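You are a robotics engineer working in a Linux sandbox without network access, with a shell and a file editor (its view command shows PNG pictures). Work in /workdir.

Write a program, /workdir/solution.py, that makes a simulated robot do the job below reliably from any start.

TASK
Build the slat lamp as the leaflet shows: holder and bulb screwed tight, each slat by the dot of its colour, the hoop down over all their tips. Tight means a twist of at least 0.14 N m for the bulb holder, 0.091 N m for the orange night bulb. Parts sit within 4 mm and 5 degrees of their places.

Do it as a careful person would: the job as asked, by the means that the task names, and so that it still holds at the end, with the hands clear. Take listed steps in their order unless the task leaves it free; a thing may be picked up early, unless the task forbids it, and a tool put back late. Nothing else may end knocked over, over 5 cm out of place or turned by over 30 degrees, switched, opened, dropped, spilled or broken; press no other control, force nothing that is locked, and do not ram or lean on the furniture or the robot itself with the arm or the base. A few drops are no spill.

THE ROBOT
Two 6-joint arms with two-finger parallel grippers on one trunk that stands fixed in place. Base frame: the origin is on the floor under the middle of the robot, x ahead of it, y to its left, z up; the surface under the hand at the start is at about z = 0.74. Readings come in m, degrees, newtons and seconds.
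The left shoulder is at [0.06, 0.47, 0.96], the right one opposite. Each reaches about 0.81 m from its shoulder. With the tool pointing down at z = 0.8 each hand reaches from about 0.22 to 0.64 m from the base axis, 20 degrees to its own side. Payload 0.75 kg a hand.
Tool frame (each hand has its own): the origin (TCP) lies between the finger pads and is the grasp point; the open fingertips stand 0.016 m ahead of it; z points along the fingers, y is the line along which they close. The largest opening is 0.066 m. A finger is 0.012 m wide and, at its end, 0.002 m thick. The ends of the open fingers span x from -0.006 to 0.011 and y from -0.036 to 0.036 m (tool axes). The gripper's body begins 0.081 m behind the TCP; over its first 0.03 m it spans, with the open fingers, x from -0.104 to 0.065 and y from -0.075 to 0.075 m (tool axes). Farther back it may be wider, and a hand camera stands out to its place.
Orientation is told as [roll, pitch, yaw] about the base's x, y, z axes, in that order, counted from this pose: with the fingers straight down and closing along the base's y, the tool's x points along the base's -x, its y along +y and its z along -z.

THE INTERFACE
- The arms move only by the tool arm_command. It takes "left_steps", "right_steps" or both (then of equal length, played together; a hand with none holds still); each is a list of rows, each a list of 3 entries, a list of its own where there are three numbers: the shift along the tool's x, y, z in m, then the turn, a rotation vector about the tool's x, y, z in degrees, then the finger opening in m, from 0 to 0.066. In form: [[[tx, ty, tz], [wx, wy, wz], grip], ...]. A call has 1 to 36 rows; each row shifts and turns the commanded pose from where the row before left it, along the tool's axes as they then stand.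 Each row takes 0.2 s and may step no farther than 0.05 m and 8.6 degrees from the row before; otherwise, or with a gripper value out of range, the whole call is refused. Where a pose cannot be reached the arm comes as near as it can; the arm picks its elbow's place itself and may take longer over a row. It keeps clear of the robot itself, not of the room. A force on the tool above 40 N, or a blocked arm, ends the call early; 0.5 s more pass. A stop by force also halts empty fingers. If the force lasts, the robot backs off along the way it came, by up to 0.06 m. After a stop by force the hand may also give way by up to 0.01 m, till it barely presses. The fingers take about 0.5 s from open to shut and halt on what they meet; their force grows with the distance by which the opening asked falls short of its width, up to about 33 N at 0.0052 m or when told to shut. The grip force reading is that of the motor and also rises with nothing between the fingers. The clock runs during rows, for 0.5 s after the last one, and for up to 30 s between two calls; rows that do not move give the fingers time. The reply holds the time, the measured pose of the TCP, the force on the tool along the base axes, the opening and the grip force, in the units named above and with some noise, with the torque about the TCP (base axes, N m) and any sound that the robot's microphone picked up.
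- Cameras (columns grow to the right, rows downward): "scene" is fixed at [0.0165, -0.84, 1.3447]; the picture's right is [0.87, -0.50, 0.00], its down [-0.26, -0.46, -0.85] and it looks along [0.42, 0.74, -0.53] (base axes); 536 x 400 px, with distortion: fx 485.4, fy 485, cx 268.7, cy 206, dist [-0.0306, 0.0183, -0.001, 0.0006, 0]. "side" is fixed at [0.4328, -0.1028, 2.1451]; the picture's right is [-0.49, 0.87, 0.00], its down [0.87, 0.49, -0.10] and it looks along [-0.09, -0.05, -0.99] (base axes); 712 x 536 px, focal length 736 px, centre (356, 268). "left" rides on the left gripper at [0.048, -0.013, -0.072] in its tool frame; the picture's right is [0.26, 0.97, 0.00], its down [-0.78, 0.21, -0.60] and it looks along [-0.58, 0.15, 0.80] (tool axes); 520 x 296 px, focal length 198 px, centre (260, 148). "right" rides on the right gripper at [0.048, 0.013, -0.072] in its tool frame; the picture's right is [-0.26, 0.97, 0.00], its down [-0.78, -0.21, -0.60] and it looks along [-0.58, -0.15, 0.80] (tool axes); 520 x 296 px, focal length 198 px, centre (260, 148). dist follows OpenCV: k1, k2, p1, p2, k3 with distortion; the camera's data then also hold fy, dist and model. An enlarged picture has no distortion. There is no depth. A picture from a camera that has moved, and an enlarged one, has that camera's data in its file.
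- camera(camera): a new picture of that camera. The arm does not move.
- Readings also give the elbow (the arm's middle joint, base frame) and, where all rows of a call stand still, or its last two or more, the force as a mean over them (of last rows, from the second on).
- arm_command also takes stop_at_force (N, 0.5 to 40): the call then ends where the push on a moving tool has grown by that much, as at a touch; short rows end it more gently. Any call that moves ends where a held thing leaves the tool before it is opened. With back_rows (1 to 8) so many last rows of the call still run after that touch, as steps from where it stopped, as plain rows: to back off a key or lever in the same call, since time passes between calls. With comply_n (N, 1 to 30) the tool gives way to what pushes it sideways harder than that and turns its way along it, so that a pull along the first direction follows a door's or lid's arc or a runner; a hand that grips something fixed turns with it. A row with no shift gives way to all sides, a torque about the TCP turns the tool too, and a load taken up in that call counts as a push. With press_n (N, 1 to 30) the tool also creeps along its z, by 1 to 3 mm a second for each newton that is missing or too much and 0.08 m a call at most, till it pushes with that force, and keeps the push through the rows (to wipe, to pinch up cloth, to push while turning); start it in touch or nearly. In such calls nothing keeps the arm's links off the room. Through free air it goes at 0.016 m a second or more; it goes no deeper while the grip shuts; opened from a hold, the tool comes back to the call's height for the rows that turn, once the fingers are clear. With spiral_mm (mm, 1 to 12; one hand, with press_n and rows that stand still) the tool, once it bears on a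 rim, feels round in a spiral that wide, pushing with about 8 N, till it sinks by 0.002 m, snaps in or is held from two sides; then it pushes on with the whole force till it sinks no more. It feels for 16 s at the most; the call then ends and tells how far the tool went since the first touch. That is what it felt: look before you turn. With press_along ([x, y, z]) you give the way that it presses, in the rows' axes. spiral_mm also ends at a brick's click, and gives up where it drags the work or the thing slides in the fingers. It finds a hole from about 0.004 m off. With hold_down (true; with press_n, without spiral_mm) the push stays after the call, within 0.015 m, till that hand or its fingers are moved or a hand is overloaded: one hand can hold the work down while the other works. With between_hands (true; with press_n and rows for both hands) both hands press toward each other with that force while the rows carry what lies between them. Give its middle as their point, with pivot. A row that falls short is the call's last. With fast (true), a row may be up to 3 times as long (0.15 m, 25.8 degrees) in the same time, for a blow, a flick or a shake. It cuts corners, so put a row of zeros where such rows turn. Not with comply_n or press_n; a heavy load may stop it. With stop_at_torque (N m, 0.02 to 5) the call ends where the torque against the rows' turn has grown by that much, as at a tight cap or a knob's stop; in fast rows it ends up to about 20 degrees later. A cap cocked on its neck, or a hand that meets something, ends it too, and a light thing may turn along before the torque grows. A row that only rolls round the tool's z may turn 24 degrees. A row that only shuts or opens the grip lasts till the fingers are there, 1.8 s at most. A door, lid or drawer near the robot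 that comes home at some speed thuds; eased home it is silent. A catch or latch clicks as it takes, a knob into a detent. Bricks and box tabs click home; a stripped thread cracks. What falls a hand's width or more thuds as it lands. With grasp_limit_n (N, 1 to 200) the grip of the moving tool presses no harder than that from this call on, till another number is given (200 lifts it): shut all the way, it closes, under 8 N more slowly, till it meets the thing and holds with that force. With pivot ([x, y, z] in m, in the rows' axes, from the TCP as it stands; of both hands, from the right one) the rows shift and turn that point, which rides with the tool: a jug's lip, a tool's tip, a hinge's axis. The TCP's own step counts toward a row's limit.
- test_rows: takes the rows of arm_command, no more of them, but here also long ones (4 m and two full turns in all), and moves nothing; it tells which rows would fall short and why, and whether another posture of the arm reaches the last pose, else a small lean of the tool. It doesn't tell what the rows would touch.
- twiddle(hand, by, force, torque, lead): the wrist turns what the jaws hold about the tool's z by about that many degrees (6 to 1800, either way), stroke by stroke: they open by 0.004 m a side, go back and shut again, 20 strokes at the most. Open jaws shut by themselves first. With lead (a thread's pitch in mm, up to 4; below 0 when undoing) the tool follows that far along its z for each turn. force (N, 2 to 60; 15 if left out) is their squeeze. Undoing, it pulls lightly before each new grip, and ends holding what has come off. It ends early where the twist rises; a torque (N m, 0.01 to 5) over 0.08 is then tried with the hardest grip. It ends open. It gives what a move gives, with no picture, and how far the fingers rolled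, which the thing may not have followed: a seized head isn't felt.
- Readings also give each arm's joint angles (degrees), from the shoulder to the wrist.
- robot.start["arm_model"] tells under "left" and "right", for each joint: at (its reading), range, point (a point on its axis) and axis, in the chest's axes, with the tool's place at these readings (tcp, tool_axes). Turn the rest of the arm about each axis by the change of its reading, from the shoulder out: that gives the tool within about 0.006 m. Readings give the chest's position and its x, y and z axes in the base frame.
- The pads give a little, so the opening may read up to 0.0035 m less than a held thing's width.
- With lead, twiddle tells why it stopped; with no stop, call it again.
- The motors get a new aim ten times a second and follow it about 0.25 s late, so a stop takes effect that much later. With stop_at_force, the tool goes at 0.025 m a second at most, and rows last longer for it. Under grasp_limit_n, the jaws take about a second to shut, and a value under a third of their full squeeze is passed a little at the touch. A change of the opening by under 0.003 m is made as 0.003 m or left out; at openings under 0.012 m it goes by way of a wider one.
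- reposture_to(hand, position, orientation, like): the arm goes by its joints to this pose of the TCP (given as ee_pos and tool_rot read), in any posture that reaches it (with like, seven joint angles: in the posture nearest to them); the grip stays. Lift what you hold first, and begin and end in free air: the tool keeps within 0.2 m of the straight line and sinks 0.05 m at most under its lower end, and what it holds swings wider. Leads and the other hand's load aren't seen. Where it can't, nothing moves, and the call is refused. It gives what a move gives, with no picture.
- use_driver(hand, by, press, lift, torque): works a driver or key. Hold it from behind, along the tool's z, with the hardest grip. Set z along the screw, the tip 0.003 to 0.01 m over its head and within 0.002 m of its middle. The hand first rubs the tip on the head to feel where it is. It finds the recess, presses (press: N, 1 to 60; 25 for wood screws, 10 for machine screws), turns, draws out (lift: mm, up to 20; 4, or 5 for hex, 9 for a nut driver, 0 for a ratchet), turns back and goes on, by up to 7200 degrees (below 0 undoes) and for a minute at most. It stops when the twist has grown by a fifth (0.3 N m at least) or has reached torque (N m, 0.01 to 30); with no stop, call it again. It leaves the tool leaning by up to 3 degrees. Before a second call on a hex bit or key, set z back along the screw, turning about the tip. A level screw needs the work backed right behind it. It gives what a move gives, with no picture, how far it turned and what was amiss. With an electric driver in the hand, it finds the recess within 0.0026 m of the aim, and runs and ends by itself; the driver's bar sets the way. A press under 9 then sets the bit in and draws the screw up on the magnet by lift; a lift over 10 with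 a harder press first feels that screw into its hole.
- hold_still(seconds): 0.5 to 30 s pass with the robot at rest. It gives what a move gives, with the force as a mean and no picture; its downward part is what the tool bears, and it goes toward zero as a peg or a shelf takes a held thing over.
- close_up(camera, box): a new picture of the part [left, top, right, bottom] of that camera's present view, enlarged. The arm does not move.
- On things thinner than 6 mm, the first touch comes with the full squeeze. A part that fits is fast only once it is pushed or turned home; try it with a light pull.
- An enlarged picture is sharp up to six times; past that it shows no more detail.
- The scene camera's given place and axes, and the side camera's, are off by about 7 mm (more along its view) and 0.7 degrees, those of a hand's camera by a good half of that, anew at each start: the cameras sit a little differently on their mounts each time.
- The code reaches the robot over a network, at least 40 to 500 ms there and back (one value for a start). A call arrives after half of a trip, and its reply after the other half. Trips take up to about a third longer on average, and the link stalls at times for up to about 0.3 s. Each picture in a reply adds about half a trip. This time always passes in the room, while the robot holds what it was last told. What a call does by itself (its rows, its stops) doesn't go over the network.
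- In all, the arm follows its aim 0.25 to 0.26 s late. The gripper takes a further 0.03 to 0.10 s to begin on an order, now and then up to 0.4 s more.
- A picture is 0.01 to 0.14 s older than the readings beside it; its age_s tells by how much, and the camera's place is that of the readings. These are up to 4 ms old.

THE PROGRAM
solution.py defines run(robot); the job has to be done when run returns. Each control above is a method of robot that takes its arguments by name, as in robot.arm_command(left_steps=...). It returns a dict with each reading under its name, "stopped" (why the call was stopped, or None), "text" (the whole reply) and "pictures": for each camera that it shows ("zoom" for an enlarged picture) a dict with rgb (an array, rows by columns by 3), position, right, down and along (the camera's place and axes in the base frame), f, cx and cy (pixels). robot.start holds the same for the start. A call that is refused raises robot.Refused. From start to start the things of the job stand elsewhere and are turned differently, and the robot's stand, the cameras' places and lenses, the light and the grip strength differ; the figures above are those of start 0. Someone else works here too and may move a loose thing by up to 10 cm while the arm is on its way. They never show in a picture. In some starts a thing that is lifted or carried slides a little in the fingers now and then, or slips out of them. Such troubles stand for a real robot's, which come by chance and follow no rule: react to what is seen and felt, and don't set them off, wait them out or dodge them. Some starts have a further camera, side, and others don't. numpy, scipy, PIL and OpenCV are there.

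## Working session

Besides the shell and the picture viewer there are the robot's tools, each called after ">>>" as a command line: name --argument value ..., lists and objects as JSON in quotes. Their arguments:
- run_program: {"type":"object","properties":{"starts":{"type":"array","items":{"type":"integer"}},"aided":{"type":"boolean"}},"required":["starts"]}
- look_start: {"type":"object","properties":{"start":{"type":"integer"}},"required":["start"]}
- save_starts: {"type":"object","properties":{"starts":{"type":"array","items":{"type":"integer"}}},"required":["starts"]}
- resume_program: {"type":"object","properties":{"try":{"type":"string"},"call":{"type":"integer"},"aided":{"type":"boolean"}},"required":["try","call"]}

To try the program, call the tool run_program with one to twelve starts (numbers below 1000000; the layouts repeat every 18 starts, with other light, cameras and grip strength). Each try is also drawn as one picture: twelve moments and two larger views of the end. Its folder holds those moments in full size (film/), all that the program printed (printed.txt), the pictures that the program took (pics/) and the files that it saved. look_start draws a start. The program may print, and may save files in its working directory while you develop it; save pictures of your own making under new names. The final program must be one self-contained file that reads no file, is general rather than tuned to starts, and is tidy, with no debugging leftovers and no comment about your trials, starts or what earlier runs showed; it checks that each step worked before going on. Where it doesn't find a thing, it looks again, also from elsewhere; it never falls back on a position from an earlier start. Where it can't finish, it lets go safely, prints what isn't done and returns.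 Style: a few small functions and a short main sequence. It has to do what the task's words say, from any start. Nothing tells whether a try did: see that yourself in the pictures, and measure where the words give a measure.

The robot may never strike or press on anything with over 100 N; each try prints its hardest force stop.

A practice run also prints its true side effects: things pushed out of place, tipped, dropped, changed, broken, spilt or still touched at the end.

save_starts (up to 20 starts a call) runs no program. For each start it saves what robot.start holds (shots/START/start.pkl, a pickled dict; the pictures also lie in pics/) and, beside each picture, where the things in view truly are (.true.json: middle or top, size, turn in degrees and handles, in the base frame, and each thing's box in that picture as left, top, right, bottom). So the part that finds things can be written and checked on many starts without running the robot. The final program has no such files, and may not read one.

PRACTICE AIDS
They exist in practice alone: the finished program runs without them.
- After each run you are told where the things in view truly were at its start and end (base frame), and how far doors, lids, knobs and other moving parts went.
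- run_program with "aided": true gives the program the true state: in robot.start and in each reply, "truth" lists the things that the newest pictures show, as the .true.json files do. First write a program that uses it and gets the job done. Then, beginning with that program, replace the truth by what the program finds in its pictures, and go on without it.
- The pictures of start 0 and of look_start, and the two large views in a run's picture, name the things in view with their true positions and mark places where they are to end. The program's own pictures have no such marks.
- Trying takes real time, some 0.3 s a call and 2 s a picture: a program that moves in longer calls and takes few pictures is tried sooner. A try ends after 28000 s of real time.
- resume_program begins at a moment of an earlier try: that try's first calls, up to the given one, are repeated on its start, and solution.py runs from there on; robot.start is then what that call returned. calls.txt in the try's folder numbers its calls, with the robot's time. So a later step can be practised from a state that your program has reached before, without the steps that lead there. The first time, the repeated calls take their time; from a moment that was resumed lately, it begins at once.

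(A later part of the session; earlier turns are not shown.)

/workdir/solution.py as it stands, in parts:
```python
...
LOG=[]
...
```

View /workdir/m.png

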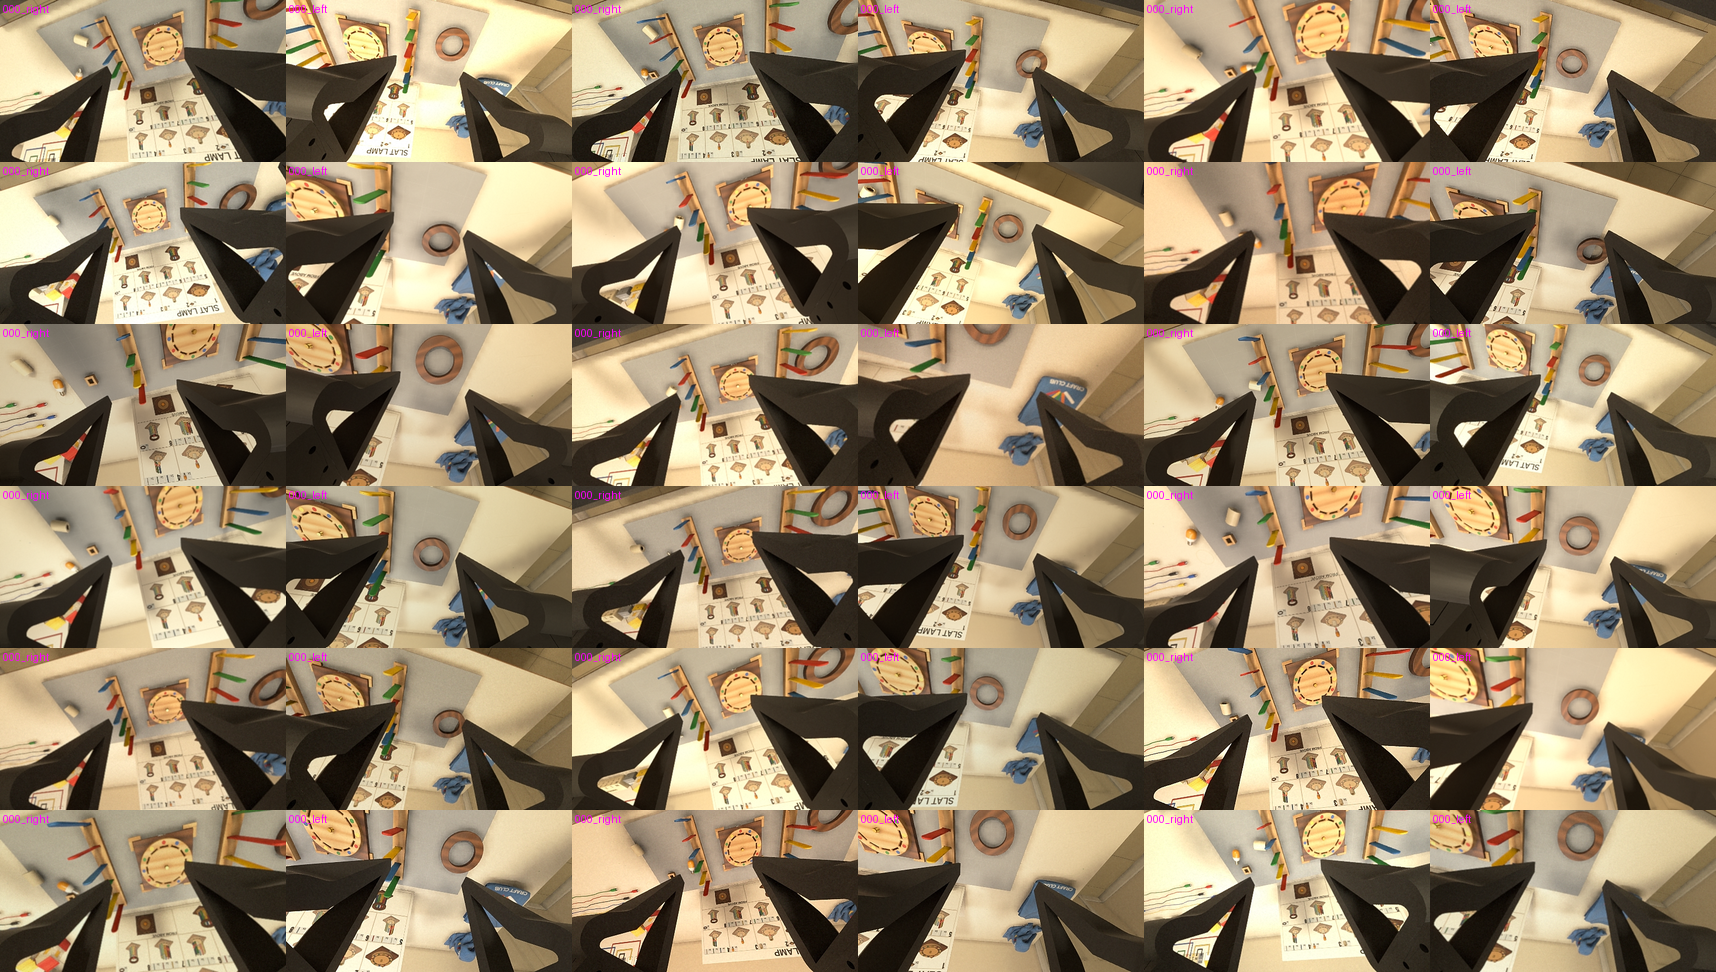

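```bash
cd /workdir; cat > dev/pnp0.py <<'E'
import numpy as np, pickle, cv2, sys
from scipy.spatial.transform import Rotation as Rot
from scipy.optimize import least_squares
ANG=np.radians(15+30*np.arange(12))
RD,RS=0.0555,0.047
def camR(p): 
    R=np.array([p['right'],p['down'],p['along']]).T; u,_,v=np.linalg.svd(R); return u@v
def proj(K,R,c,P):
    d=(P-c)@R; return d[...,:2]/d[...,2:]*K[0]+K[1:]
def rect(img,K,R,c,o,half,res):
    n=int(round(half/res)); g=np.arange(-n,n+1)*res
    P=np.stack(np.broadcast_arrays(o[0]+g[None,:],o[1]+g[:,None],o[2]),-1)
    u=proj(K,R,c,P).astype(np.float32)-0.5
    return cv2.remap(img,u[...,0],u[...,1],cv2.INTER_LINEAR,borderMode=cv2.BORDER_CONSTANT)
def ring_template(res,half,rs=RS,dang=0):
    n=int(half/res); g=np.arange(-n,n+1)*res; X,Y=np.meshgrid(g,g); T=np.zeros_like(X)
    for a in ANG+dang:
        r=X*np.cos(a)+Y*np.sin(a)-rs; t=-X*np.sin(a)+Y*np.cos(a)
        T+=(abs(r)<0.002)&(abs(t)<0.0095)
    return cv2.GaussianBlur(T.astype(np.float32),(0,0),0.0015/res)
def coarse(img,K,R,c,o):
    res=0.001
    v=rect(img,K,R,c,o,0.13,res).astype(np.float32).max(2)
    dark=cv2.morphologyEx(v,cv2.MORPH_BLACKHAT,np.ones((9,9),np.uint8))
    best=(-1,)
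    for rs in RS*np.array([0.9,0.95,1,1.05,1.1]):
      for da in np.radians([-6,-3,0,3,6]):
        m=cv2.matchTemplate(dark,ring_template(res,0.06,rs,da),cv2.TM_CCOEFF_NORMED)
        _,s,_,l=cv2.minMaxLoc(m)
        if s>best[0]: best=(s,(np.array(l)-70)*res,rs,da)
    return best
def blob(img,K,R,c,P,search):
    res=0.00025; half=search+0.006
    a=rect(img,K,R,c,P,half,res).astype(np.float32)
    n=22; g=np.arange(-n,n+1)*res; r=np.hypot(*np.meshgrid(g,g))
    w=(r<0.0052).astype(np.float32); t=np.clip((0.0037-r)/0.0006+.5,0,1).astype(np.float32); t=(t-(t*w).sum()/w.sum())*w; t/=np.sqrt((t*t).sum())
    num=0;den=0
    for ch in range(3):
        x=a[...,ch]
        num=num+cv2.matchTemplate(x,t,cv2.TM_CCORR)**2
        den=den+cv2.matchTemplate(x*x,w,cv2.TM_CCORR)-cv2.matchTemplate(x,w,cv2.TM_CCORR)**2/w.sum()
    m=num/(den+w.sum()*20)
    _,s,_,(i,j)=cv2.minMaxLoc(m)
    if not(0<i<m.shape[1]-1 and 0<j<m.shape[0]-1): return 0,P
    dx=(m[j,i-1]-m[j,i+1])/(2*(m[j,i-1]-2*m[j,i]+m[j,i+1])); dy=(m[j-1,i]-m[j+1,i])/(2*(m[j-1,i]-2*m[j,i]+m[j+1,i]))
    k=(m.shape[0]-1)/2
    return s,P+np.array([i+dx-k,j+dy-k,0])*res
def solve(K,R,c,P,U,o):
    def pose(x):
        dR=Rot.from_rotvec(x[:3]).as_matrix(); return dR@R,o+dR@(c-o)+x[3:]
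    f=lambda x: np.r_[(proj(K,*pose(x),P)-U).ravel(),x[:3]*0.5]
    r=least_squares(f,np.zeros(6),loss='soft_l1',f_scale=0.3)
    return pose(r.x),r.fun[:-3].reshape(-1,2)
def find(p,o):
    img=p['rgb'];K=np.array([p['f'],p['cx'],p['cy']]);R=camR(p);c=p['position']
    s,d,rs,da=coarse(img,K,R,c,o)
    D=o+RD*np.c_[np.cos(ANG),np.sin(ANG),0*ANG]
    U=proj(K,R,c,o+np.r_[d,0]+RD*rs/RS*np.c_[np.cos(ANG+da),np.sin(ANG+da),0*ANG])
    (R,c),_=solve(K,R,c,D,U,o)
    for search in (0.007,0.004,0.002):
        B=[blob(img,K,R,c,P,search) for P in D]; q=np.array([b[0] for b in B]); ok=q>0.6
        if ok.sum()<5: return None
        U=proj(K,R,c,np.array([b[1] for b in B]))
        (R,c),e=solve(K,R,c,D[ok],U[ok],o)
    return dict(K=K,R=R,c=c,U=U,ok=ok,e=e,s=s)
if __name__=='__main__':
    for st in (0,7,13):
        d=pickle.load(open(f'runs/004_start{st}/log.pkl','rb')); out=[]
        for L in d['log']:
            f=find(L['zoom'],d['base']); out.append(f)
        print(st,sum(f is not None for f in out),np.median([f['e'].std() for f in out if f]),np.median([f['ok'].sum() for f in out if f]))
        pickle.dump(out,open(f'dev/pnp{st}.pkl','wb'))
        if st==0:
            ims=[rect(L['zoom']['rgb'],f['K'],f['R'],f['c'],d['base'],0.09,0.0002) for L,f in zip(d['log'][:60],out) if f and f['ok'].sum()>=11]
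            cv2.imwrite('m.png',np.median(ims,0).astype(np.uint8)[...,::-1])
E
python3 dev/pnp0.py
```

```text
0 84 0.07935927154148434 9.0
numpy/_core/fromnumeric.py:3860: RuntimeWarning: Mean of empty slice.
  return _methods._mean(a, axis=axis, dtype=dtype,
numpy/_core/_methods.py:144: RuntimeWarning: invalid value encountered in scalar divide
  ret = ret.dtype.type(ret / rcount)
/workdir/dev/pnp0.py:75: RuntimeWarning: invalid value encountered in cast
  cv2.imwrite('m.png',np.median(ims,0).astype(np.uint8)[...,::-1])
Traceback (most recent call last):
  File "/workdir/dev/pnp0.py", line 75, in <module>
    cv2.imwrite('m.png',np.median(ims,0).astype(np.uint8)[...,::-1])
                        ~~~~~~~~~~~~~~~~~~~~~~~~~~~~~~~~~^^^^^^^^^^
IndexError: invalid index to scalar variable.
```

View /workdir/m.png

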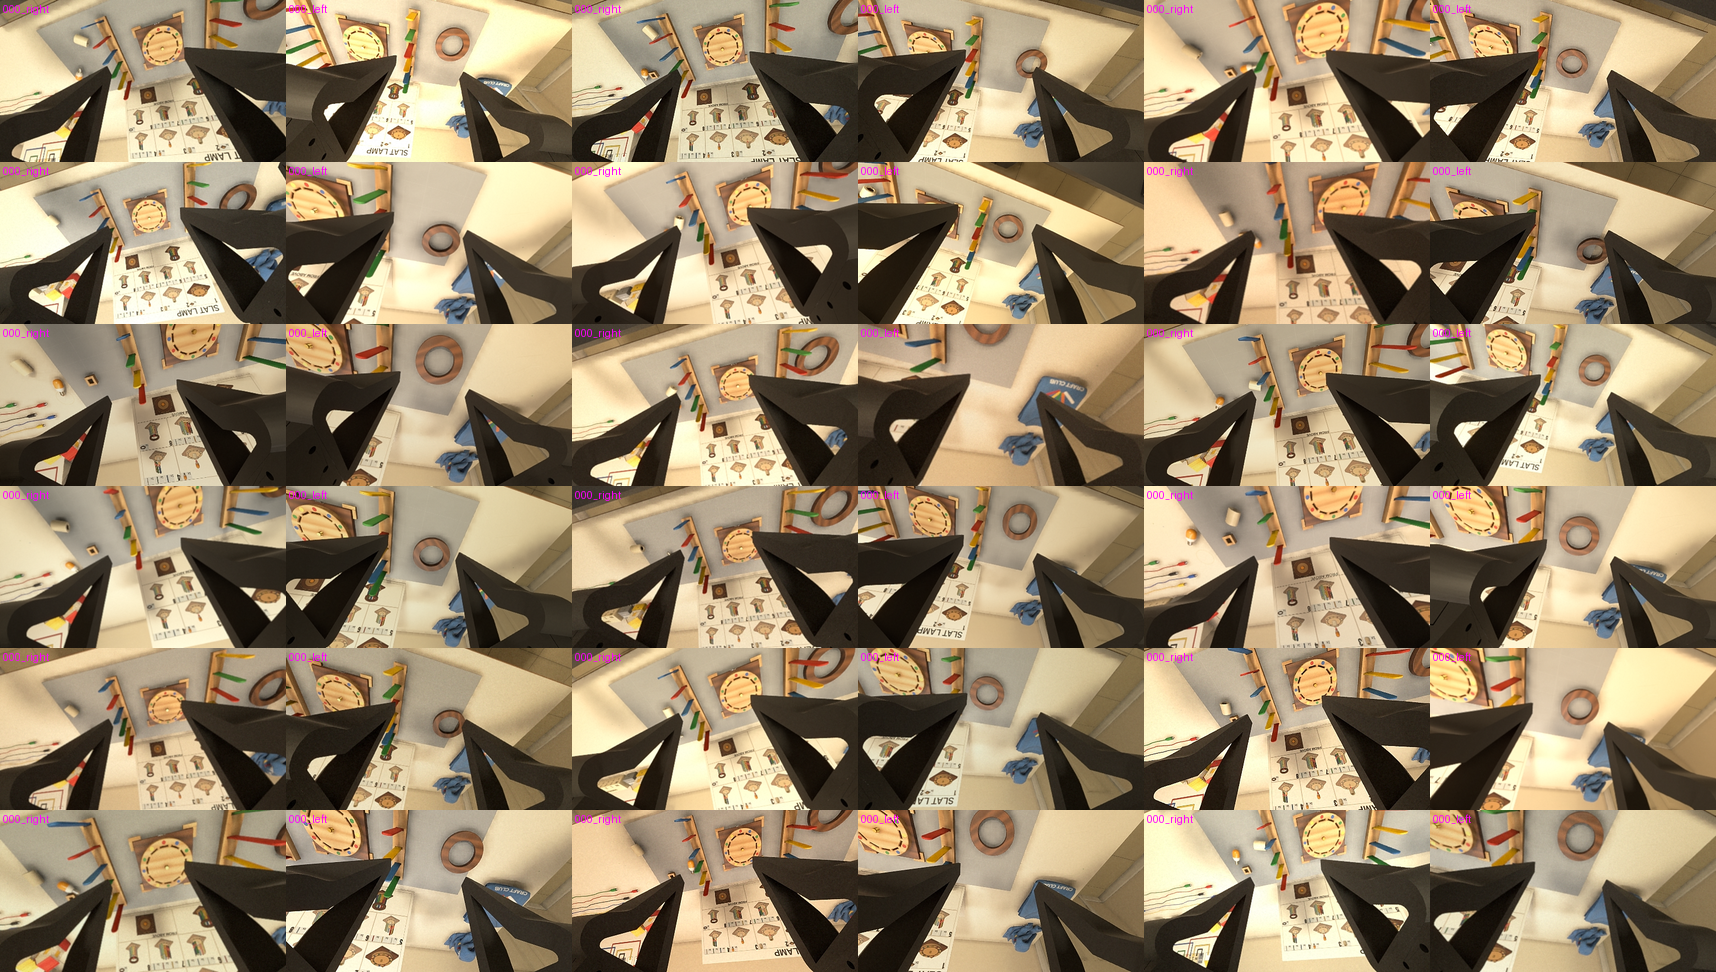

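```bash
cd /workdir; rm m.png; sed -i "s/f\['ok'\].sum()>=11/f['ok'].sum()>=9/" dev/pnp0.py; python3 dev/pnp0.py
```

```text
0 84 0.07935927154148434 9.0
7 26 0.1015084085861255 9.0
13 80 0.07990188891559843 8.0
```

View /workdir/m.png

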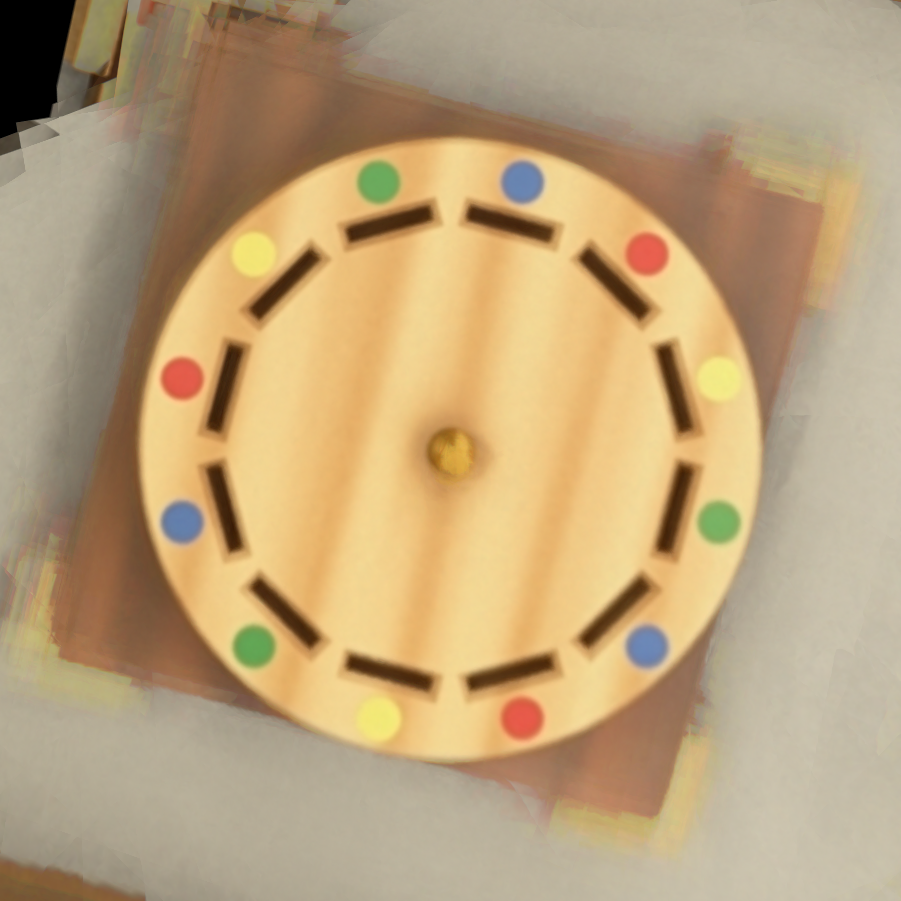

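```bash
cd /workdir; sed -i "s/15+30\*np.arange/30*np.arange/; s/0.0037-r/0.0042-r/; s/r<0.0052/r<0.0056/; s/n=22/n=23/" dev/pnp0.py; python3 dev/pnp0.py; cat > dev/kin.py <<'E'
import numpy as np, pickle
from scipy.spatial.transform import Rotation as Rot
from scipy.optimize import least_squares
from pnp0 import *
R0=np.diag([-1.,1,-1])
def rot(rpy): return Rot.from_euler('xyz',rpy,degrees=True).as_matrix()@R0
J=[0,1,3,4,5,6]
def fk(m,q):
    R=np.eye(3);t=np.array([0,0,0.96]);ax=[];pt=[]
    for k,j in enumerate(J):
        a=np.array(m['axis'][j]);a/=np.linalg.norm(a);p=np.array(m['point'][j])
        ax.append(R@a);pt.append(R@p+t)
        D=Rot.from_rotvec(a*(q[k]-np.radians(m['at'][j]))).as_matrix()
        t=t+R@(p-D@p);R=R@D
    T=np.array(m['tool_axes']).T;u,_,v=np.linalg.svd(T)
    return R@m['tcp']+t,R@u@v,np.array(ax),np.array(pt)
if __name__=='__main__':
  np.set_printoptions(precision=2,suppress=True,linewidth=170)
  for st in (0,7,13):
    d=pickle.load(open(f'runs/004_start{st}/log.pkl','rb')); F=pickle.load(open(f'dev/pnp{st}.pkl','rb'))
    for h in('right','left'):
        m=d['start']['arm_model'][h]; E=[];C=[];D=[]
        for L,f in zip(d['log'],F):
            if L['h']!=h or f is None: continue
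            r=L['r'];q=np.radians(np.array(r[h+'_joint angles'])[J]);p,R,_,_=fk(m,q)
            Rr=rot(r[h+'_tool_rot']);pr=np.array(r[h+'_ee_pos'])
            E.append(np.r_[(p-pr)*1e3,Rot.from_matrix(R@Rr.T).as_rotvec(degrees=True)])
            z=L['zoom'];C.append(np.r_[Rr.T@(z['position']-pr)*1e3,Rot.from_matrix(Rr.T@camR(z)).as_rotvec(degrees=True)])
            D.append(np.r_[(f['c']-z['position'])*1e3,Rot.from_matrix(f['R']@camR(z).T).as_rotvec(degrees=True)])
        print(st,h,'fk-read',np.mean(E,0),np.std(E,0));print('  cam in tool',np.mean(C,0),np.std(C,0));print('  true-read',np.mean(D,0),np.std(D,0))
E
PYTHONPATH=dev python3 dev/kin.py
```

```text
0 85 0.07582245894403827 9.0
7 85 0.08942440919380712 10.0
13 85 0.07580638621670296 10.0Traceback (most recent call last):
  File "/workdir/dev/kin.py", line 4, in <module>
    from pnp0 import *
  File "/workdir/dev/pnp0.py", line 1, in <module>
    import numpy as np, pickle, cv2, sys
ModuleNotFoundError: No module named 'cv2'
```

```bash
cd /workdir; python3 dev/kin.py
```

```text
0 right fk-read [ 0.08  0.02 -0.04 -0.   -0.01 -0.  ] [0.26 0.28 0.26 0.04 0.06 0.05]
  cam in tool [ 48.23  12.86 -72.52 -25.68 -33.34 100.76] [0.17 0.19 0.15 0.04 0.04 0.03]
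  true-read [ 5.3   1.84  0.37 -0.57  0.15 -2.4 ] [3.62 4.89 1.59 0.7  0.88 0.22]
0 left fk-read [-0.03 -0.06 -0.01 -0.   -0.01 -0.03] [0.31 0.24 0.28 0.05 0.04 0.04]
  cam in tool [ 48.74 -12.72 -71.87 -31.15 -23.97  72.39] [0.33 0.34 0.17 0.03 0.04 0.02]
  true-read [-5.3  -5.49  4.47  0.87 -4.48 -4.6 ] [3.66 2.82 1.7  0.5  0.55 0.45]
7 right fk-read [-0.01  0.01  0.03 -0.01 -0.   -0.  ] [0.23 0.26 0.26 0.04 0.05 0.05]
  cam in tool [ 48.36  12.8  -72.53 -25.67 -33.36 100.87] [0.19 0.21 0.16 0.05 0.05 0.05]
  true-read [ 3.8  -0.21  4.33  0.78  1.59  0.06] [2.12 3.06 1.5  0.63 0.43 0.35]
7 left fk-read [-0.08 -0.03 -0.05  0.   -0.   -0.01] [0.28 0.21 0.31 0.05 0.05 0.05]
  cam in tool [ 48.4  -12.98 -71.71 -31.11 -24.    72.5 ] [0.23 0.22 0.18 0.05 0.05 0.05]
  true-read [-0.98 -5.07  7.04  0.25 -0.07  1.52] [3.78 2.42 1.19 0.38 0.41 0.12]
13 right fk-read [ 0.    0.03 -0.08 -0.01  0.01 -0.  ] [0.23 0.21 0.31 0.05 0.05 0.05]
  cam in tool [ 48.36  12.81 -72.59 -25.64 -33.35 100.79] [0.17 0.23 0.19 0.04 0.07 0.04]
  true-read [-0.82  6.34  6.37  2.08  0.2  -5.72] [4.38 3.47 2.33 1.16 1.03 0.45]
13 left fk-read [-0.02  0.09  0.03 -0.    0.01  0.  ] [0.26 0.28 0.37 0.05 0.04 0.06]
  cam in tool [ 48.28 -12.99 -71.58 -31.14 -24.02  72.4 ] [0.19 0.28 0.19 0.05 0.05 0.04]
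  true-read [ 6.33 -5.03  1.25  3.85 -1.21 -1.13] [3.93 3.36 3.31 0.28 0.88 0.73]
```

```bash
cd /workdir; cat > dev/kin2.py <<'E'
from kin import *
np.set_printoptions(precision=2,suppress=True,linewidth=190)
def ik(m,p,R,q):
    q=q.copy()
    for i in range(4):
        a,B,ax,pt=fk(m,q); Jm=np.r_[np.cross(ax,a-pt).T,ax.T]
        q+=np.linalg.solve(Jm,np.r_[p-a,Rot.from_matrix(R@B.T).as_rotvec()])
    return q
def grav(m,q):
    p,R,ax,pt=fk(m,q)
    coms=[((pt[1]+pt[2])/2,0.8,1),((pt[2]+pt[4])/2,0.7,2),(pt[4]+R@[-0.01,0,0.08],0.9,5)]
    t=np.zeros(6)
    for c,ms,upto in coms:
        for j in range(upto+1): t[j]+=np.cross(c-pt[j],[0,0,-9.81*ms])@ax[j]
    return t
def load(st,h):
    d=pickle.load(open(f'runs/004_start{st}/log.pkl','rb')); F=pickle.load(open(f'dev/pnp{st}.pkl','rb'))
    s=d['start'];m=s['arm_model'][h];Rt=rot(s[h+'_tool_rot']);pc=s['pictures'][h]
    mR=Rt.T@camR(pc);mp=Rt.T@(pc['position']-s[h+'_ee_pos'])
    V=[];prev=None
    for L,f in zip(d['log'],F):
        if L['h']!=h: continue
        z=L['zoom'];R=camR(z)@mR.T;p=z['position']-R@mp
        q=ik(m,p,R,np.radians(np.array(L['r'][h+'_joint angles'])[J]))
        qc=ik(m,*L['cmd'],q)
        V.append(dict(q=q,qc=qc,dq=q-(prev if prev is not None else q),g=grav(m,q),f=f));prev=q
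    return m,mR,mp,V,d['base']
if __name__=='__main__':
  for st in (0,7,13):
    for h in('right','left'):
        m,mR,mp,V,o=load(st,h)
        for mode in('off','sag','sag+bl'):
            def res(x,full=False):
                out=[];dq=[]
                for v in V:
                    q=v['q']+x[:6]
                    if 'sag' in mode: q=q+x[13:19]*v['g']
                    if 'bl' in mode: q=q-x[19:25]*np.sign(v['dq'])
                    p,R,ax,pt=fk(m,q);c=p+R@(mp+x[6:9]);Rc=R@Rot.from_rotvec(x[9:12]).as_matrix()@mR
                    f=v['f'];ct=o+(f['c']-o)*(1+x[12])
                    w=Rot.from_matrix(f['R']@Rc.T).as_rotvec()
                    e=(ct+f['R']@Rc.T@(o-c))-o
                    out.append(np.r_[e*1e3,np.degrees(w)*3])
                return np.array(out) if full else np.r_[np.ravel(out),x*3]
            r=least_squares(res,np.zeros(25),loss='soft_l1');x=r.x;e=res(x,True)
            print(st,h,mode,'res',np.median(abs(e),0)*1.48/[1,1,1,3,3,3],'off',np.degrees(x[:6]),'mount',x[6:9]*1e3,np.degrees(x[9:12]),'sc',round(x[12],4))
            if mode=='sag+bl': print('      sag deg/Nm',np.degrees(x[13:19]),'bl',np.degrees(x[19:25]))
        E=np.degrees([v['q']-v['qc'] for v in V]);S=np.sign([v['dq'] for v in V]);G=np.array([v['g'] for v in V])
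        for j in range(6):
            A=np.c_[np.ones(len(V)),S[:,j],G[:,j]];c=np.linalg.lstsq(A,E[:,j],rcond=None)[0];print('      track',j,c,np.std(A@c-E[:,j]).round(2),end=';')
        print()
E
python3 dev/kin2.py
```

```text
0 right off res [0.59 0.57 0.32 0.16 0.34 0.26] off [ 0.09 -0.32 -0.85 -0.6   1.42  1.45] mount [-2.94 -1.96 -0.84] [0.17 0.   1.46] sc 0.0304
0 right sag res [0.49 0.31 0.3  0.28 0.32 0.11] off [ 0.1  -0.1  -0.06 -0.63  1.19  1.43] mount [-2.97 -2.   -2.11] [0.19 0.09 1.43] sc 0.0305
0 right sag+bl res [0.47 0.29 0.27 0.28 0.32 0.1 ] off [ 0.1  -0.1  -0.12 -0.64  1.19  1.43] mount [-2.95 -1.99 -2.15] [0.19 0.1  1.43] sc 0.0305
      sag deg/Nm [-0.   -0.03 -0.16 -0.78 -0.71  7.17] bl [ 0.    0.01  0.01  0.01  0.02 -0.01]
      track 0 [-0.1  -0.14  0.  ] 0.28;      track 1 [-0.65 -0.88  0.2 ] 0.6;      track 2 [-0.9  -0.21  0.23] 0.5;      track 3 [ 0.09 -0.06 -0.56] 0.23;      track 4 [ 0.11 -0.13 -0.41] 0.41;      track 5 [-0.27 -0.2  -1.8 ] 0.38;
0 left off res [0.52 0.61 0.53 0.22 0.15 0.29] off [ 1.34 -0.04 -0.7  -2.95 -1.09 -1.65] mount [  6.56  -2.43 -10.16] [-0.27  0.12  1.66] sc 0.0271
0 left sag res [0.55 0.54 0.41 0.22 0.17 0.22] off [ 1.33 -0.07  0.9  -2.93 -1.29 -1.66] mount [  6.37  -2.54 -11.3 ] [-0.3   0.26  1.66] sc 0.0273
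0 left sag+bl res [0.36 0.52 0.46 0.21 0.17 0.2 ] off [ 1.33 -0.09  0.86 -2.94 -1.24 -1.66] mount [  6.53  -2.57 -11.02] [-0.29  0.23  1.66] sc 0.0273
      sag deg/Nm [-0.    0.01 -0.38 -0.49 -0.05  0.77] bl [ 0.01  0.01  0.   -0.02 -0.01  0.08]
      track 0 [ 0.11 -0.03  0.  ] 0.25;      track 1 [ 0.87 -0.88 -0.14] 0.52;      track 2 [ 2.21 -0.56 -0.36] 0.53;      track 3 [-0.07 -0.16 -1.59] 0.24;      track 4 [-0.23 -0.01  0.16] 0.35;      track 5 [ 0.02 -0.01  0.86] 0.41;
7 right off res [0.68 0.75 0.26 0.16 0.13 0.26] off [-0.87 -0.17 -0.91  1.86  1.63 -0.59] mount [ 0.73  0.98 -3.66] [-0.34 -0.07 -0.6 ] sc 0.0252
7 right sag res [0.31 0.4  0.2  0.22 0.15 0.1 ] off [-0.87 -0.15 -0.26  1.86  1.34 -0.62] mount [ 0.91  1.08 -6.05] [-0.31  0.05 -0.62] sc 0.0277
7 right sag+bl res [0.27 0.39 0.21 0.22 0.15 0.1 ] off [-0.87 -0.16 -0.29  1.86  1.35 -0.62] mount [ 0.91  1.08 -6.03] [-0.31  0.05 -0.62] sc 0.0277
      sag deg/Nm [ 0.    0.   -0.09 -0.98 -0.85  5.17] bl [ 0.    0.   -0.    0.01  0.    0.01]
      track 0 [-0.1 -0.1  0. ] 0.18;      track 1 [-1.02 -0.77  0.2 ] 0.6;      track 2 [ 1.04 -0.19 -0.28] 0.6;      track 3 [ 0.29 -0.1  -0.63] 0.24;      track 4 [ 0.17 -0.08 -0.31] 0.38;      track 5 [-0.2  -0.18  1.03] 0.28;
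7 left off res [0.48 0.5  0.32 0.23 0.18 0.29] off [ 0.06 -0.21 -0.88 -0.36  1.02  0.86] mount [-0.82 -5.25 -7.24] [-0.31  0.2  -0.85] sc 0.0262
7 left sag res [0.27 0.34 0.38 0.23 0.24 0.14] off [ 0.05 -0.03  0.34 -0.36  0.8   0.86] mount [-0.65 -5.24 -9.27] [-0.3   0.31 -0.84] sc 0.0275
7 left sag+bl res [0.22 0.36 0.35 0.25 0.18 0.13] off [ 0.06 -0.04  0.1  -0.38  0.87  0.86] mount [-0.59 -5.24 -9.19] [-0.29  0.29 -0.85] sc 0.0276
      sag deg/Nm [-0.   -0.01 -0.22 -0.73 -0.66  5.11] bl [ 0.01  0.   -0.   -0.02  0.02  0.06]
      track 0 [ 0.1  -0.08  0.  ] 0.14;      track 1 [-1.08 -0.79  0.22] 0.69;      track 2 [ 4.5   0.02 -1.23] 0.52;      track 3 [-0.5  -0.12 -0.83] 0.16;      track 4 [0.03 0.07 0.7 ] 0.34;      track 5 [ 0.22 -0.07 -2.39] 0.26;
13 right off res [0.9  0.93 1.12 0.19 0.17 0.19] off [ 0.02 -0.67 -0.08  1.17 -0.88  2.87] mount [-1.76  2.39 -5.  ] [ 0.09 -0.2   2.86] sc 0.0175
13 right sag res [0.47 0.48 0.29 0.23 0.15 0.09] off [ 0.03 -1.45  0.09  1.16 -1.16  2.86] mount [-1.77  2.62 -6.72] [ 0.12 -0.08  2.85] sc 0.0207
13 right sag+bl res [0.42 0.43 0.26 0.23 0.16 0.09] off [ 0.03 -1.4   0.28  1.16 -1.17  2.86] mount [-1.94  2.6  -6.45] [ 0.11 -0.08  2.85] sc 0.0197
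      sag deg/Nm [ 0.    0.08  0.02 -0.47 -0.75  1.29] bl [-0.    0.03  0.06 -0.01  0.03  0.01]
      track 0 [-0.14 -0.03  0.  ] 0.19;      track 1 [-1.03 -0.98  0.26] 0.5;      track 2 [-1.55 -0.15  0.4 ] 0.36;      track 3 [ 0.25 -0.08 -0.57] 0.28;      track 4 [ 0.23 -0.05 -0.52] 0.28;      track 5 [-0.33 -0.1   0.56] 0.36;
13 left off res [0.77 1.15 0.72 0.51 0.32 0.39] off [ 0.26  0.92 -1.92 -2.87  3.41 -0.28] mount [-4.77 -1.55 -6.81] [-0.07  0.18  0.29] sc 0.0347
13 left sag res [0.56 0.73 0.44 0.48 0.34 0.18] off [ 0.24  1.78  1.24 -2.85  3.21 -0.3 ] mount [-4.66 -1.49 -8.87] [-0.06  0.31  0.31] sc 0.0316
13 left sag+bl res [0.62 0.8  0.56 0.4  0.3  0.19] off [ 0.25  1.74  0.61 -2.87  3.37 -0.29] mount [-4.48 -1.5  -8.16] [-0.06  0.25  0.3 ] sc 0.0314
      sag deg/Nm [-0.   -0.06 -0.7  -1.11 -0.64  8.2 ] bl [ 0.03 -0.02 -0.02  0.02  0.01  0.18]
      track 0 [-0.   -0.13  0.  ] 0.11;      track 1 [-0.81 -0.85  0.15] 0.68;      track 2 [ 2.45 -0.18 -0.59] 0.38;      track 3 [-0.13 -0.11 -0.76] 0.23;      track 4 [ 0.03 -0.06 -0.26] 0.21;      track 5 [ 0.06 -0.1  -3.96] 0.26;
```

```bash
cd /workdir; cat > dev/base1.py <<'E'
import numpy as np, pickle, time, cv2
from scipy.spatial.transform import Rotation as Rot
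np.set_printoptions(precision=2,suppress=True,linewidth=190)
R0=np.diag([-1.,1,-1])
def rot(rpy): return Rot.from_euler('xyz',rpy,degrees=True).as_matrix()@R0
def Rx(a): c,s=np.cos(a),np.sin(a); return np.array([[1,0,0],[0,c,-s],[0,s,c]])
def Ry(a): c,s=np.cos(a),np.sin(a); return np.array([[c,0,s],[0,1,0],[-s,0,c]])
def Rz(a): c,s=np.cos(a),np.sin(a); return np.array([[c,-s,0],[s,c,0],[0,0,1]])
C=np.array([[0,0,1.],[0,1,0],[-1,0,0]])
L1,L2,L3=0.30594,0.3,0.1997
SH={'right':np.array([0.06,-0.47,0.96]),'left':np.array([0.06,0.47,0.96])}
def fk(h,q):
    A=Rz(q[0])@Ry(q[1]);B=A@Ry(q[2]);R=B@Rx(q[3])@Ry(q[4])@Rx(q[5])@C
    return SH[h]+A[:,0]*L1+B[:,0]*L2+R[:,2]*L3,R
def ik(h,p,R):
    w=p-L3*R[:,2]-SH[h];d=np.linalg.norm(w)
    e=np.arccos(np.clip((d*d-L1*L1-L2*L2)/(2*L1*L2),-1,1))
    q=[np.arctan2(w[1],w[0]),-np.arcsin(w[2]/d)-np.arctan2(L2*np.sin(e),L1+L2*np.cos(e)),e]
    M=(Rz(q[0])@Ry(q[1]+q[2])).T@R@C.T
    return np.r_[q,np.arctan2(M[1,0],-M[2,0]),np.arccos(M[0,0]),np.arctan2(M[0,1],M[0,2])]
class Rb:
    def __init__(s,robot):
        s.r=robot; st=robot.start; s.last=st
        s.cmd={h:(np.array(st[h+'_ee_pos']),rot(st[h+'_tool_rot'])) for h in('left','right')}
    def q(s,h): return ik(h,np.array(s.last[h+'_ee_pos']),rot(s.last[h+'_tool_rot']))
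    def play(s,h,poses,g,**kw):
        p0,Ra=s.cmd[h];rows=[]
        for p,R in poses:
            rows.append([list(Ra.T@(p-p0)),list(Rot.from_matrix(Ra.T@R).as_rotvec(degrees=True)),g]);p0,Ra=p,R
        s.last=s.r.arm_command(**{h+'_steps':rows},**kw);s.cmd[h]=(p0,Ra)
        if s.last['stopped']: print('stopped',s.last['stopped'])
        return s.last
    def go(s,h,p,R,g,wait=0,**kw):
        p0,Ra=s.cmd[h]; p=np.array(p,float)
        w=Rot.from_matrix(R@Ra.T).as_rotvec(degrees=True)
        n=int(max(1,np.ceil(np.linalg.norm(p-p0)/0.025),np.ceil(np.linalg.norm(w)/8)))
        return s.play(h,[(p0+(p-p0)*t,Rot.from_rotvec(w*t,degrees=True).as_matrix()@Ra) for t in np.r_[np.arange(1,n+1)/n,[1]*wait]],g,**kw)
    def cam(s,c,box=None):
        r=s.r.camera(camera=c) if box is None else s.r.close_up(camera=c,box=[int(b) for b in box])
        return list(r['pictures'].values())[0]
def proj(pic,P):
    d=np.asarray(P)-pic['position']; z=d@pic['along']
    return np.stack([pic['cx']+pic['f']*(d@pic['right'])/z,pic['cy']+pic['f']*(d@pic['down'])/z],-1)
def box(u,w,W=520,H=296):
    h=w*H/W; x=np.clip(u[0]-w/2,0,W-w); y=np.clip(u[1]-h/2,0,H-h)
    return [x,y,x+w,y+h]
E
cat dev/base1.py > solution.py; cat >> solution.py <<'E'
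def run(robot):
    b=Rb(robot);h='right';LOG=[]
    b.go('left',[0.3,0.4,1.05],rot([0,0,0]),0.066)
    for p in([0.42,-0.10,0.93],[0.36,-0.30,0.93]):
        b.go(h,p,rot([0,0,0]),0.066,wait=3)
        q0=ik(h,np.array(p),rot([0,0,0]))
        amp=np.radians([1,2.5,2,1,1,1])
        for s in np.r_[np.linspace(0,1,11),np.linspace(1,-1,21),[-1]*5,np.linspace(-1,1,21),[1]*8]:
            qc=q0+amp*s*[1,1,-1,1,1,1];b.play(h,[fk(h,qc)],0.066);LOG.append((qc-q0,b.q(h)-q0,b.last['time_s']))
    pickle.dump(LOG,open('log.pkl','wb'))
    # stretch
    for d in(0.58,0.59,0.595,0.6,0.603,0.605,0.607):
        w=SH[h]+d*np.array([0.72,0.65,0.243])/np.linalg.norm([0.72,0.65,0.243]);R=rot([0,0,0])
        b.go(h,w+L3*R[:,2],R,0.066,wait=4)
        r=b.last;print(d,np.linalg.norm(np.array(r[h+'_ee_pos'])-L3*rot(r[h+'_tool_rot'])[:,2]-SH[h]).round(4),r[h+'_joint angles'],np.degrees(b.q(h)),np.degrees(ik(h,*b.cmd[h])),r['time_s'],r['text'].split('\n')[-1][:100] )
    print(r['text'])
E
cat > dev/plot.py <<'E'
import numpy as np, cv2
def plots(series,out,cols=3,w=400,h=260):
    rows=(len(series)+cols-1)//cols;im=np.full((rows*h,cols*w,3),255,np.uint8)
    for k,(name,curves) in enumerate(series):
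        a=np.vstack([np.c_[x,y] for x,y in curves]);lo=a.min(0);hi=a.max(0)+1e-9;o=np.array([k%cols*w,k//cols*h])
        f=lambda p:(o+[35,h-25]+(p-lo)/(hi-lo)*[w-50,-(h-45)]).astype(int)
        for (x,y),c in zip(curves,[(255,0,0),(0,0,255),(0,150,0),(0,0,0),(200,0,200),(0,160,220)]*5):
            P=f(np.c_[x,y]);cv2.polylines(im,[P],False,c,1)
            for p in P: cv2.circle(im,tuple(p),2,c,-1)
        cv2.putText(im,f'{name} x[{lo[0]:.2f},{hi[0]:.2f}] y[{lo[1]:.2f},{hi[1]:.2f}]',tuple(o+[5,13]),0,0.42,(0,0,0))
        if lo[1]<0<hi[1]: cv2.line(im,tuple(f(np.array([lo[0],0]))),tuple(f(np.array([hi[0],0]))),(180,180,180))
    cv2.imwrite(out,im)
E
```

```text
(no output)
```

>>> run_program --starts '[1]'

```text
start 1: the program ran to its end; ended at 127 s after 142 calls; force stops 0; side effects: none; picture: runs/005_start1/film.png
truly, at the start (base frame, m): shade slat middle [0.324, -0.295, 0.813], turned -90.0 degrees; shade slat middle [0.278, 0.015, 0.813], turned -90.0 degrees; shade slat middle [0.416, -0.295, 0.813], turned -90.0 degrees; shade slat middle [0.462, 0.015, 0.813], turned -90.0 degrees; shade slat middle [0.37, 0.015, 0.813], turned -90.0 degrees; shade slat middle [0.462, -0.295, 0.813], turned -90.0 degrees; shade slat middle [0.508, 0.015, 0.813], turned -90.0 degrees; shade slat middle [0.278, -0.295, 0.813], turned -90.0 degrees; shade slat middle [0.508, -0.295, 0.813], turned -90.0 degrees; shade slat middle [0.416, 0.015, 0.813], turned -90.0 degrees; shade slat middle [0.324, 0.015, 0.813], turned -90.0 degrees; shade slat middle [0.37, -0.295, 0.813], turned -90.0 degrees; grooved hoop middle [0.394, 0.231, 0.758], turned -36.0 degrees; bulb holder middle [0.307, -0.352, 0.766], turned 23.0 degrees; orange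 night bulb middle [0.447, -0.474, 0.763], turned -120.0 degrees; slotted lamp base middle [0.405, -0.14, 0.771], turned -90.0 degrees
truly, at the end (base frame, m): shade slat middle [0.324, -0.295, 0.813], turned -90.0 degrees; shade slat middle [0.278, 0.015, 0.813], turned -90.0 degrees; shade slat middle [0.416, -0.295, 0.813], turned -90.0 degrees; shade slat middle [0.462, 0.015, 0.813], turned -90.0 degrees; shade slat middle [0.37, 0.015, 0.813], turned -90.0 degrees; shade slat middle [0.462, -0.295, 0.813], turned -90.0 degrees; shade slat middle [0.508, 0.015, 0.813], turned -90.0 degrees; shade slat middle [0.278, -0.295, 0.813], turned -90.0 degrees; shade slat middle [0.508, -0.295, 0.813], turned -90.0 degrees; shade slat middle [0.416, 0.015, 0.813], turned -90.0 degrees; shade slat middle [0.324, 0.015, 0.813], turned -90.0 degrees; shade slat middle [0.37, -0.295, 0.813], turned -90.0 degrees; grooved hoop middle [0.394, 0.231, 0.758], turned -36.0 degrees; bulb holder middle [0.307, -0.352, 0.766], turned 23.0 degrees; orange night bulb middle [0.447, -0.474, 0.763], turned -120.0 degrees; slotted lamp base middle [0.405, -0.14, 0.771], turned -90.0 degrees
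0.58 0.5803 [41.8, 47.7, 0.0, 44.7, 0.2, 87.5, 41.8] [ 41.82 -31.06  33.46   0.15  87.47  41.81] [ 42.08 -30.72  33.65   0.    87.07  42.08] 117.5 chest axes: [[1.0, 0.0, 0.0], [0.0, 1.0, 0.0], [0.0, 0.0, 1.0]]
0.59 0.591 [41.8, 51.6, 0.0, 36.7, 0.2, 91.5, 41.8] [ 41.84 -27.11  25.51   0.15  91.47  41.84] [ 42.08 -27.1   26.34   0.    90.76  42.08] 119.1 chest axes: [[1.0, 0.0, 0.0], [0.0, 1.0, 0.0], [0.0, 0.0, 1.0]]
0.595 0.5957 [41.9, 54.0, 0.0, 32.1, 0.2, 93.8, 41.8] [ 41.87 -24.89  21.14   0.15  93.62  41.88] [ 42.08 -24.86  21.81   0.    93.05  42.08] 120.7 chest axes: [[1.0, 0.0, 0.0], [0.0, 1.0, 0.0], [0.0, 0.0, 1.0]]
0.6 0.6004 [41.9, 56.7, 0.0, 26.7, 0.2, 96.5, 41.8] [ 41.86 -22.13  15.51   0.15  96.48  41.88] [ 42.08 -22.01  16.06   0.    95.96  42.08] 122.2 chest axes: [[1.0, 0.0, 0.0], [0.0, 1.0, 0.0], [0.0, 0.0, 1.0]]
0.603 0.6035 [41.9, 60.0, 0.0, 21.4, 0.2, 99.5, 41.8] [ 41.88 -18.8   10.23   0.1   99.42  41.89] [ 42.08 -19.66  11.29   0.    98.36  42.08] 123.8 chest axes: [[1.0, 0.0, 0.0], [0.0, 1.0, 0.0], [0.0, 0.0, 1.0]]
0.605 0.6053 [41.9, 62.3, 0.0, 16.2, 0.2, 102.2, 41.8] [ 41.88 -16.56   5.16   0.1  102.11  41.8 ] [ 42.08 -17.22   6.38   0.   100.84  42.08] 125.4 chest axes: [[1.0, 0.0, 0.0], [0.0, 1.0, 0.0], [0.0, 0.0, 1.0]]
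0.607 0.6053 [41.9, 62.3, 0.0, 16.3, 0.2, 102.3, 41.8] [ 41.9  -16.56   5.22   0.1  102.19  41.81] [ 42.08 -14.06   0.     0.   104.06  42.08] 127.0 chest axes: [[1.0, 0.0, 0.0], [0.0, 1.0, 0.0], [0.0, 0.0, 1.0]]
time_s: 127.0
left_ee_pos: [0.2988, 0.4001, 1.0492]
left_tool_rot: [-0.9, 0.1, 0.0]
left_wrist_force: [0.8, 0.5, 0.0]
left_mean force: [0.13, -0.04, -0.05]
left_wrist_torque: [0.02, -0.02, 0.0]
left_width: 0.0659
left_gripper_force: 0.1
left_joint angles: [15.5, -20.9, 0.0, 113.3, 0.9, 87.4, 15.4]
left_elbow: [0.011, 0.4841, 1.262]
right_ee_pos: [0.4948, -0.0795, 0.9065]
right_tool_rot: [-0.5, 0.7, 0.1]
right_wrist_force: [-15.9, -14.4, -3.3]
right_mean force: [-15.91, -14.41, -2.99]
right_wrist_torque: [0.08, -0.23, -0.02]
right_width: 0.0659
right_gripper_force: 0.0
right_joint angles: [41.9, 62.3, 0.0, 16.3, 0.2, 102.3, 41.8]
right_elbow: [0.2782, -0.274, 1.0468]
right joints allow a turn about the tool's z of: [0.0, 0.0]
chest position: [-0.0001, 0.0, 0.96]
chest axes: [[1.0, 0.0, 0.0], [0.0, 1.0, 0.0], [0.0, 0.0, 1.0]]
```

```bash
cd /workdir; rm -f m.png; D=$(ls -d runs/* | tail -1); head -8 $D/printed.txt; python3 - <<E
import sys;sys.path.insert(0,'dev')
from plot import *; import pickle
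L=pickle.load(open('$D/log.pkl','rb'));c=np.degrees([l[0] for l in L]);q=np.degrees([l[1] for l in L]);n=len(L)//2
plots([(f'j{j} err vs cmd',[(c[:n,j],(q-c)[:n,j]),(c[n:,j],(q-c)[n:,j])]) for j in range(6)],'m.png',w=480,h=320)
E
```

```text
0.58 0.5803 [41.8, 47.7, 0.0, 44.7, 0.2, 87.5, 41.8] [ 41.82 -31.06  33.46   0.15  87.47  41.81] [ 42.08 -30.72  33.65   0.    87.07  42.08] 117.5 chest axes: [[1.0, 0.0, 0.0], [0.0, 1.0, 0.0], [0.0, 0.0, 1.0]]
0.59 0.591 [41.8, 51.6, 0.0, 36.7, 0.2, 91.5, 41.8] [ 41.84 -27.11  25.51   0.15  91.47  41.84] [ 42.08 -27.1   26.34   0.    90.76  42.08] 119.1 chest axes: [[1.0, 0.0, 0.0], [0.0, 1.0, 0.0], [0.0, 0.0, 1.0]]
0.595 0.5957 [41.9, 54.0, 0.0, 32.1, 0.2, 93.8, 41.8] [ 41.87 -24.89  21.14   0.15  93.62  41.88] [ 42.08 -24.86  21.81   0.    93.05  42.08] 120.7 chest axes: [[1.0, 0.0, 0.0], [0.0, 1.0, 0.0], [0.0, 0.0, 1.0]]
0.6 0.6004 [41.9, 56.7, 0.0, 26.7, 0.2, 96.5, 41.8] [ 41.86 -22.13  15.51   0.15  96.48  41.88] [ 42.08 -22.01  16.06   0.    95.96  42.08] 122.2 chest axes: [[1.0, 0.0, 0.0], [0.0, 1.0, 0.0], [0.0, 0.0, 1.0]]
0.603 0.6035 [41.9, 60.0, 0.0, 21.4, 0.2, 99.5, 41.8] [ 41.88 -18.8   10.23   0.1   99.42  41.89] [ 42.08 -19.66  11.29   0.    98.36  42.08] 123.8 chest axes: [[1.0, 0.0, 0.0], [0.0, 1.0, 0.0], [0.0, 0.0, 1.0]]
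0.605 0.6053 [41.9, 62.3, 0.0, 16.2, 0.2, 102.2, 41.8] [ 41.88 -16.56   5.16   0.1  102.11  41.8 ] [ 42.08 -17.22   6.38   0.   100.84  42.08] 125.4 chest axes: [[1.0, 0.0, 0.0], [0.0, 1.0, 0.0], [0.0, 0.0, 1.0]]
0.607 0.6053 [41.9, 62.3, 0.0, 16.3, 0.2, 102.3, 41.8] [ 41.9  -16.56   5.22   0.1  102.19  41.81] [ 42.08 -14.06   0.     0.   104.06  42.08] 127.0 chest axes: [[1.0, 0.0, 0.0], [0.0, 1.0, 0.0], [0.0, 0.0, 1.0]]
time_s: 127.0
```

View /workdir/m.png

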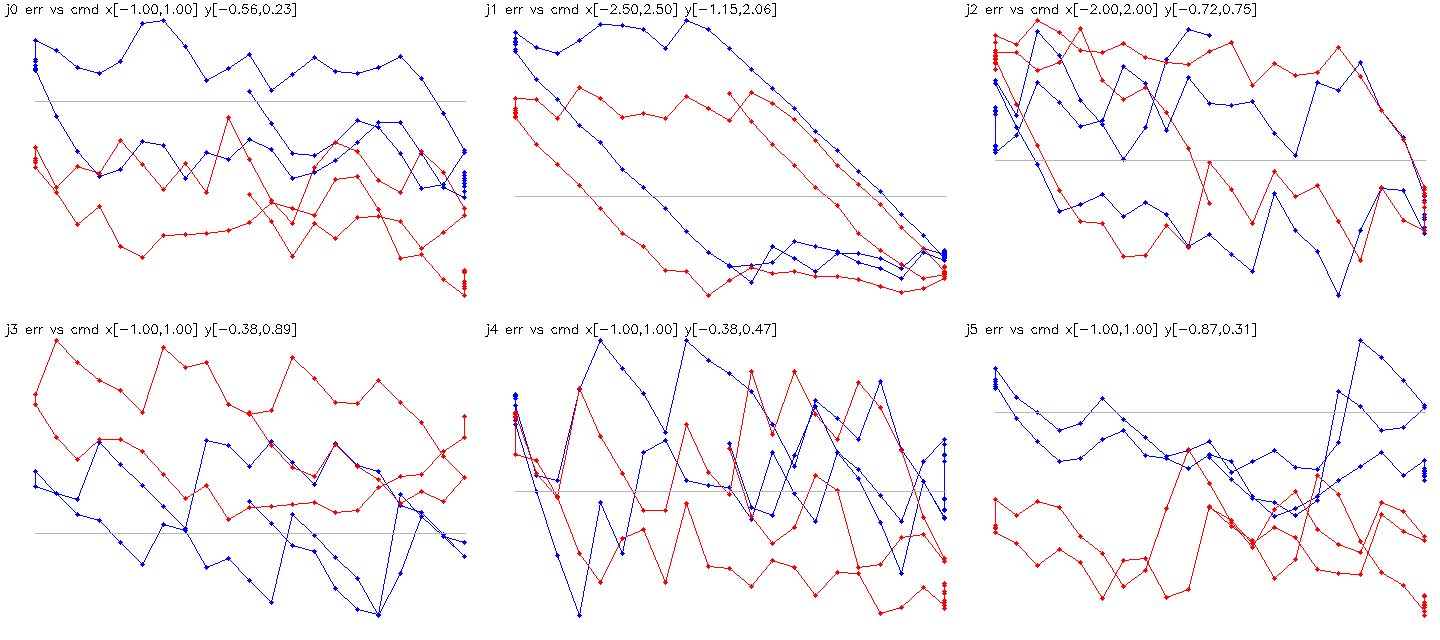

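```bash
cd /workdir; cat dev/base1.py > solution.py; cat >> solution.py <<'E'
def run(robot):
    b=Rb(robot);h='right';LOG={}
    p=np.array([0.42,-0.15,0.97]);R=rot([0,0,0])
    b.go(h,p+[0,0,0.02],R,0.066,wait=3);b.go(h,p,R,0.066,wait=3)
    def rec(k):
        r=b.last;LOG.setdefault(k,[]).append(np.r_[(np.array(r[h+'_ee_pos'])-b.cmd[h][0])*1e3,Rot.from_matrix(rot(r[h+'_tool_rot'])@b.cmd[h][1].T).as_rotvec(degrees=True),np.degrees(b.q(h)-ik(h,*b.cmd[h]))])
    for i in range(30):
        p=p+[0,0,-0.001];b.play(h,[(p,R)],0.066);rec('down')
    for i in range(30):
        b.play(h,[(p,R)],0.066);rec('still')
    for i in range(30):
        R=Rx(np.radians(0.15))@R;b.play(h,[(p,R)],0.066);rec('rotx')
    for i in range(30):
        p=p+[0.0004,-0.0004,0];b.play(h,[(p,R)],0.066);rec('side')
    pickle.dump(LOG,open('log.pkl','wb'))
E
```

```text
(no output)
```

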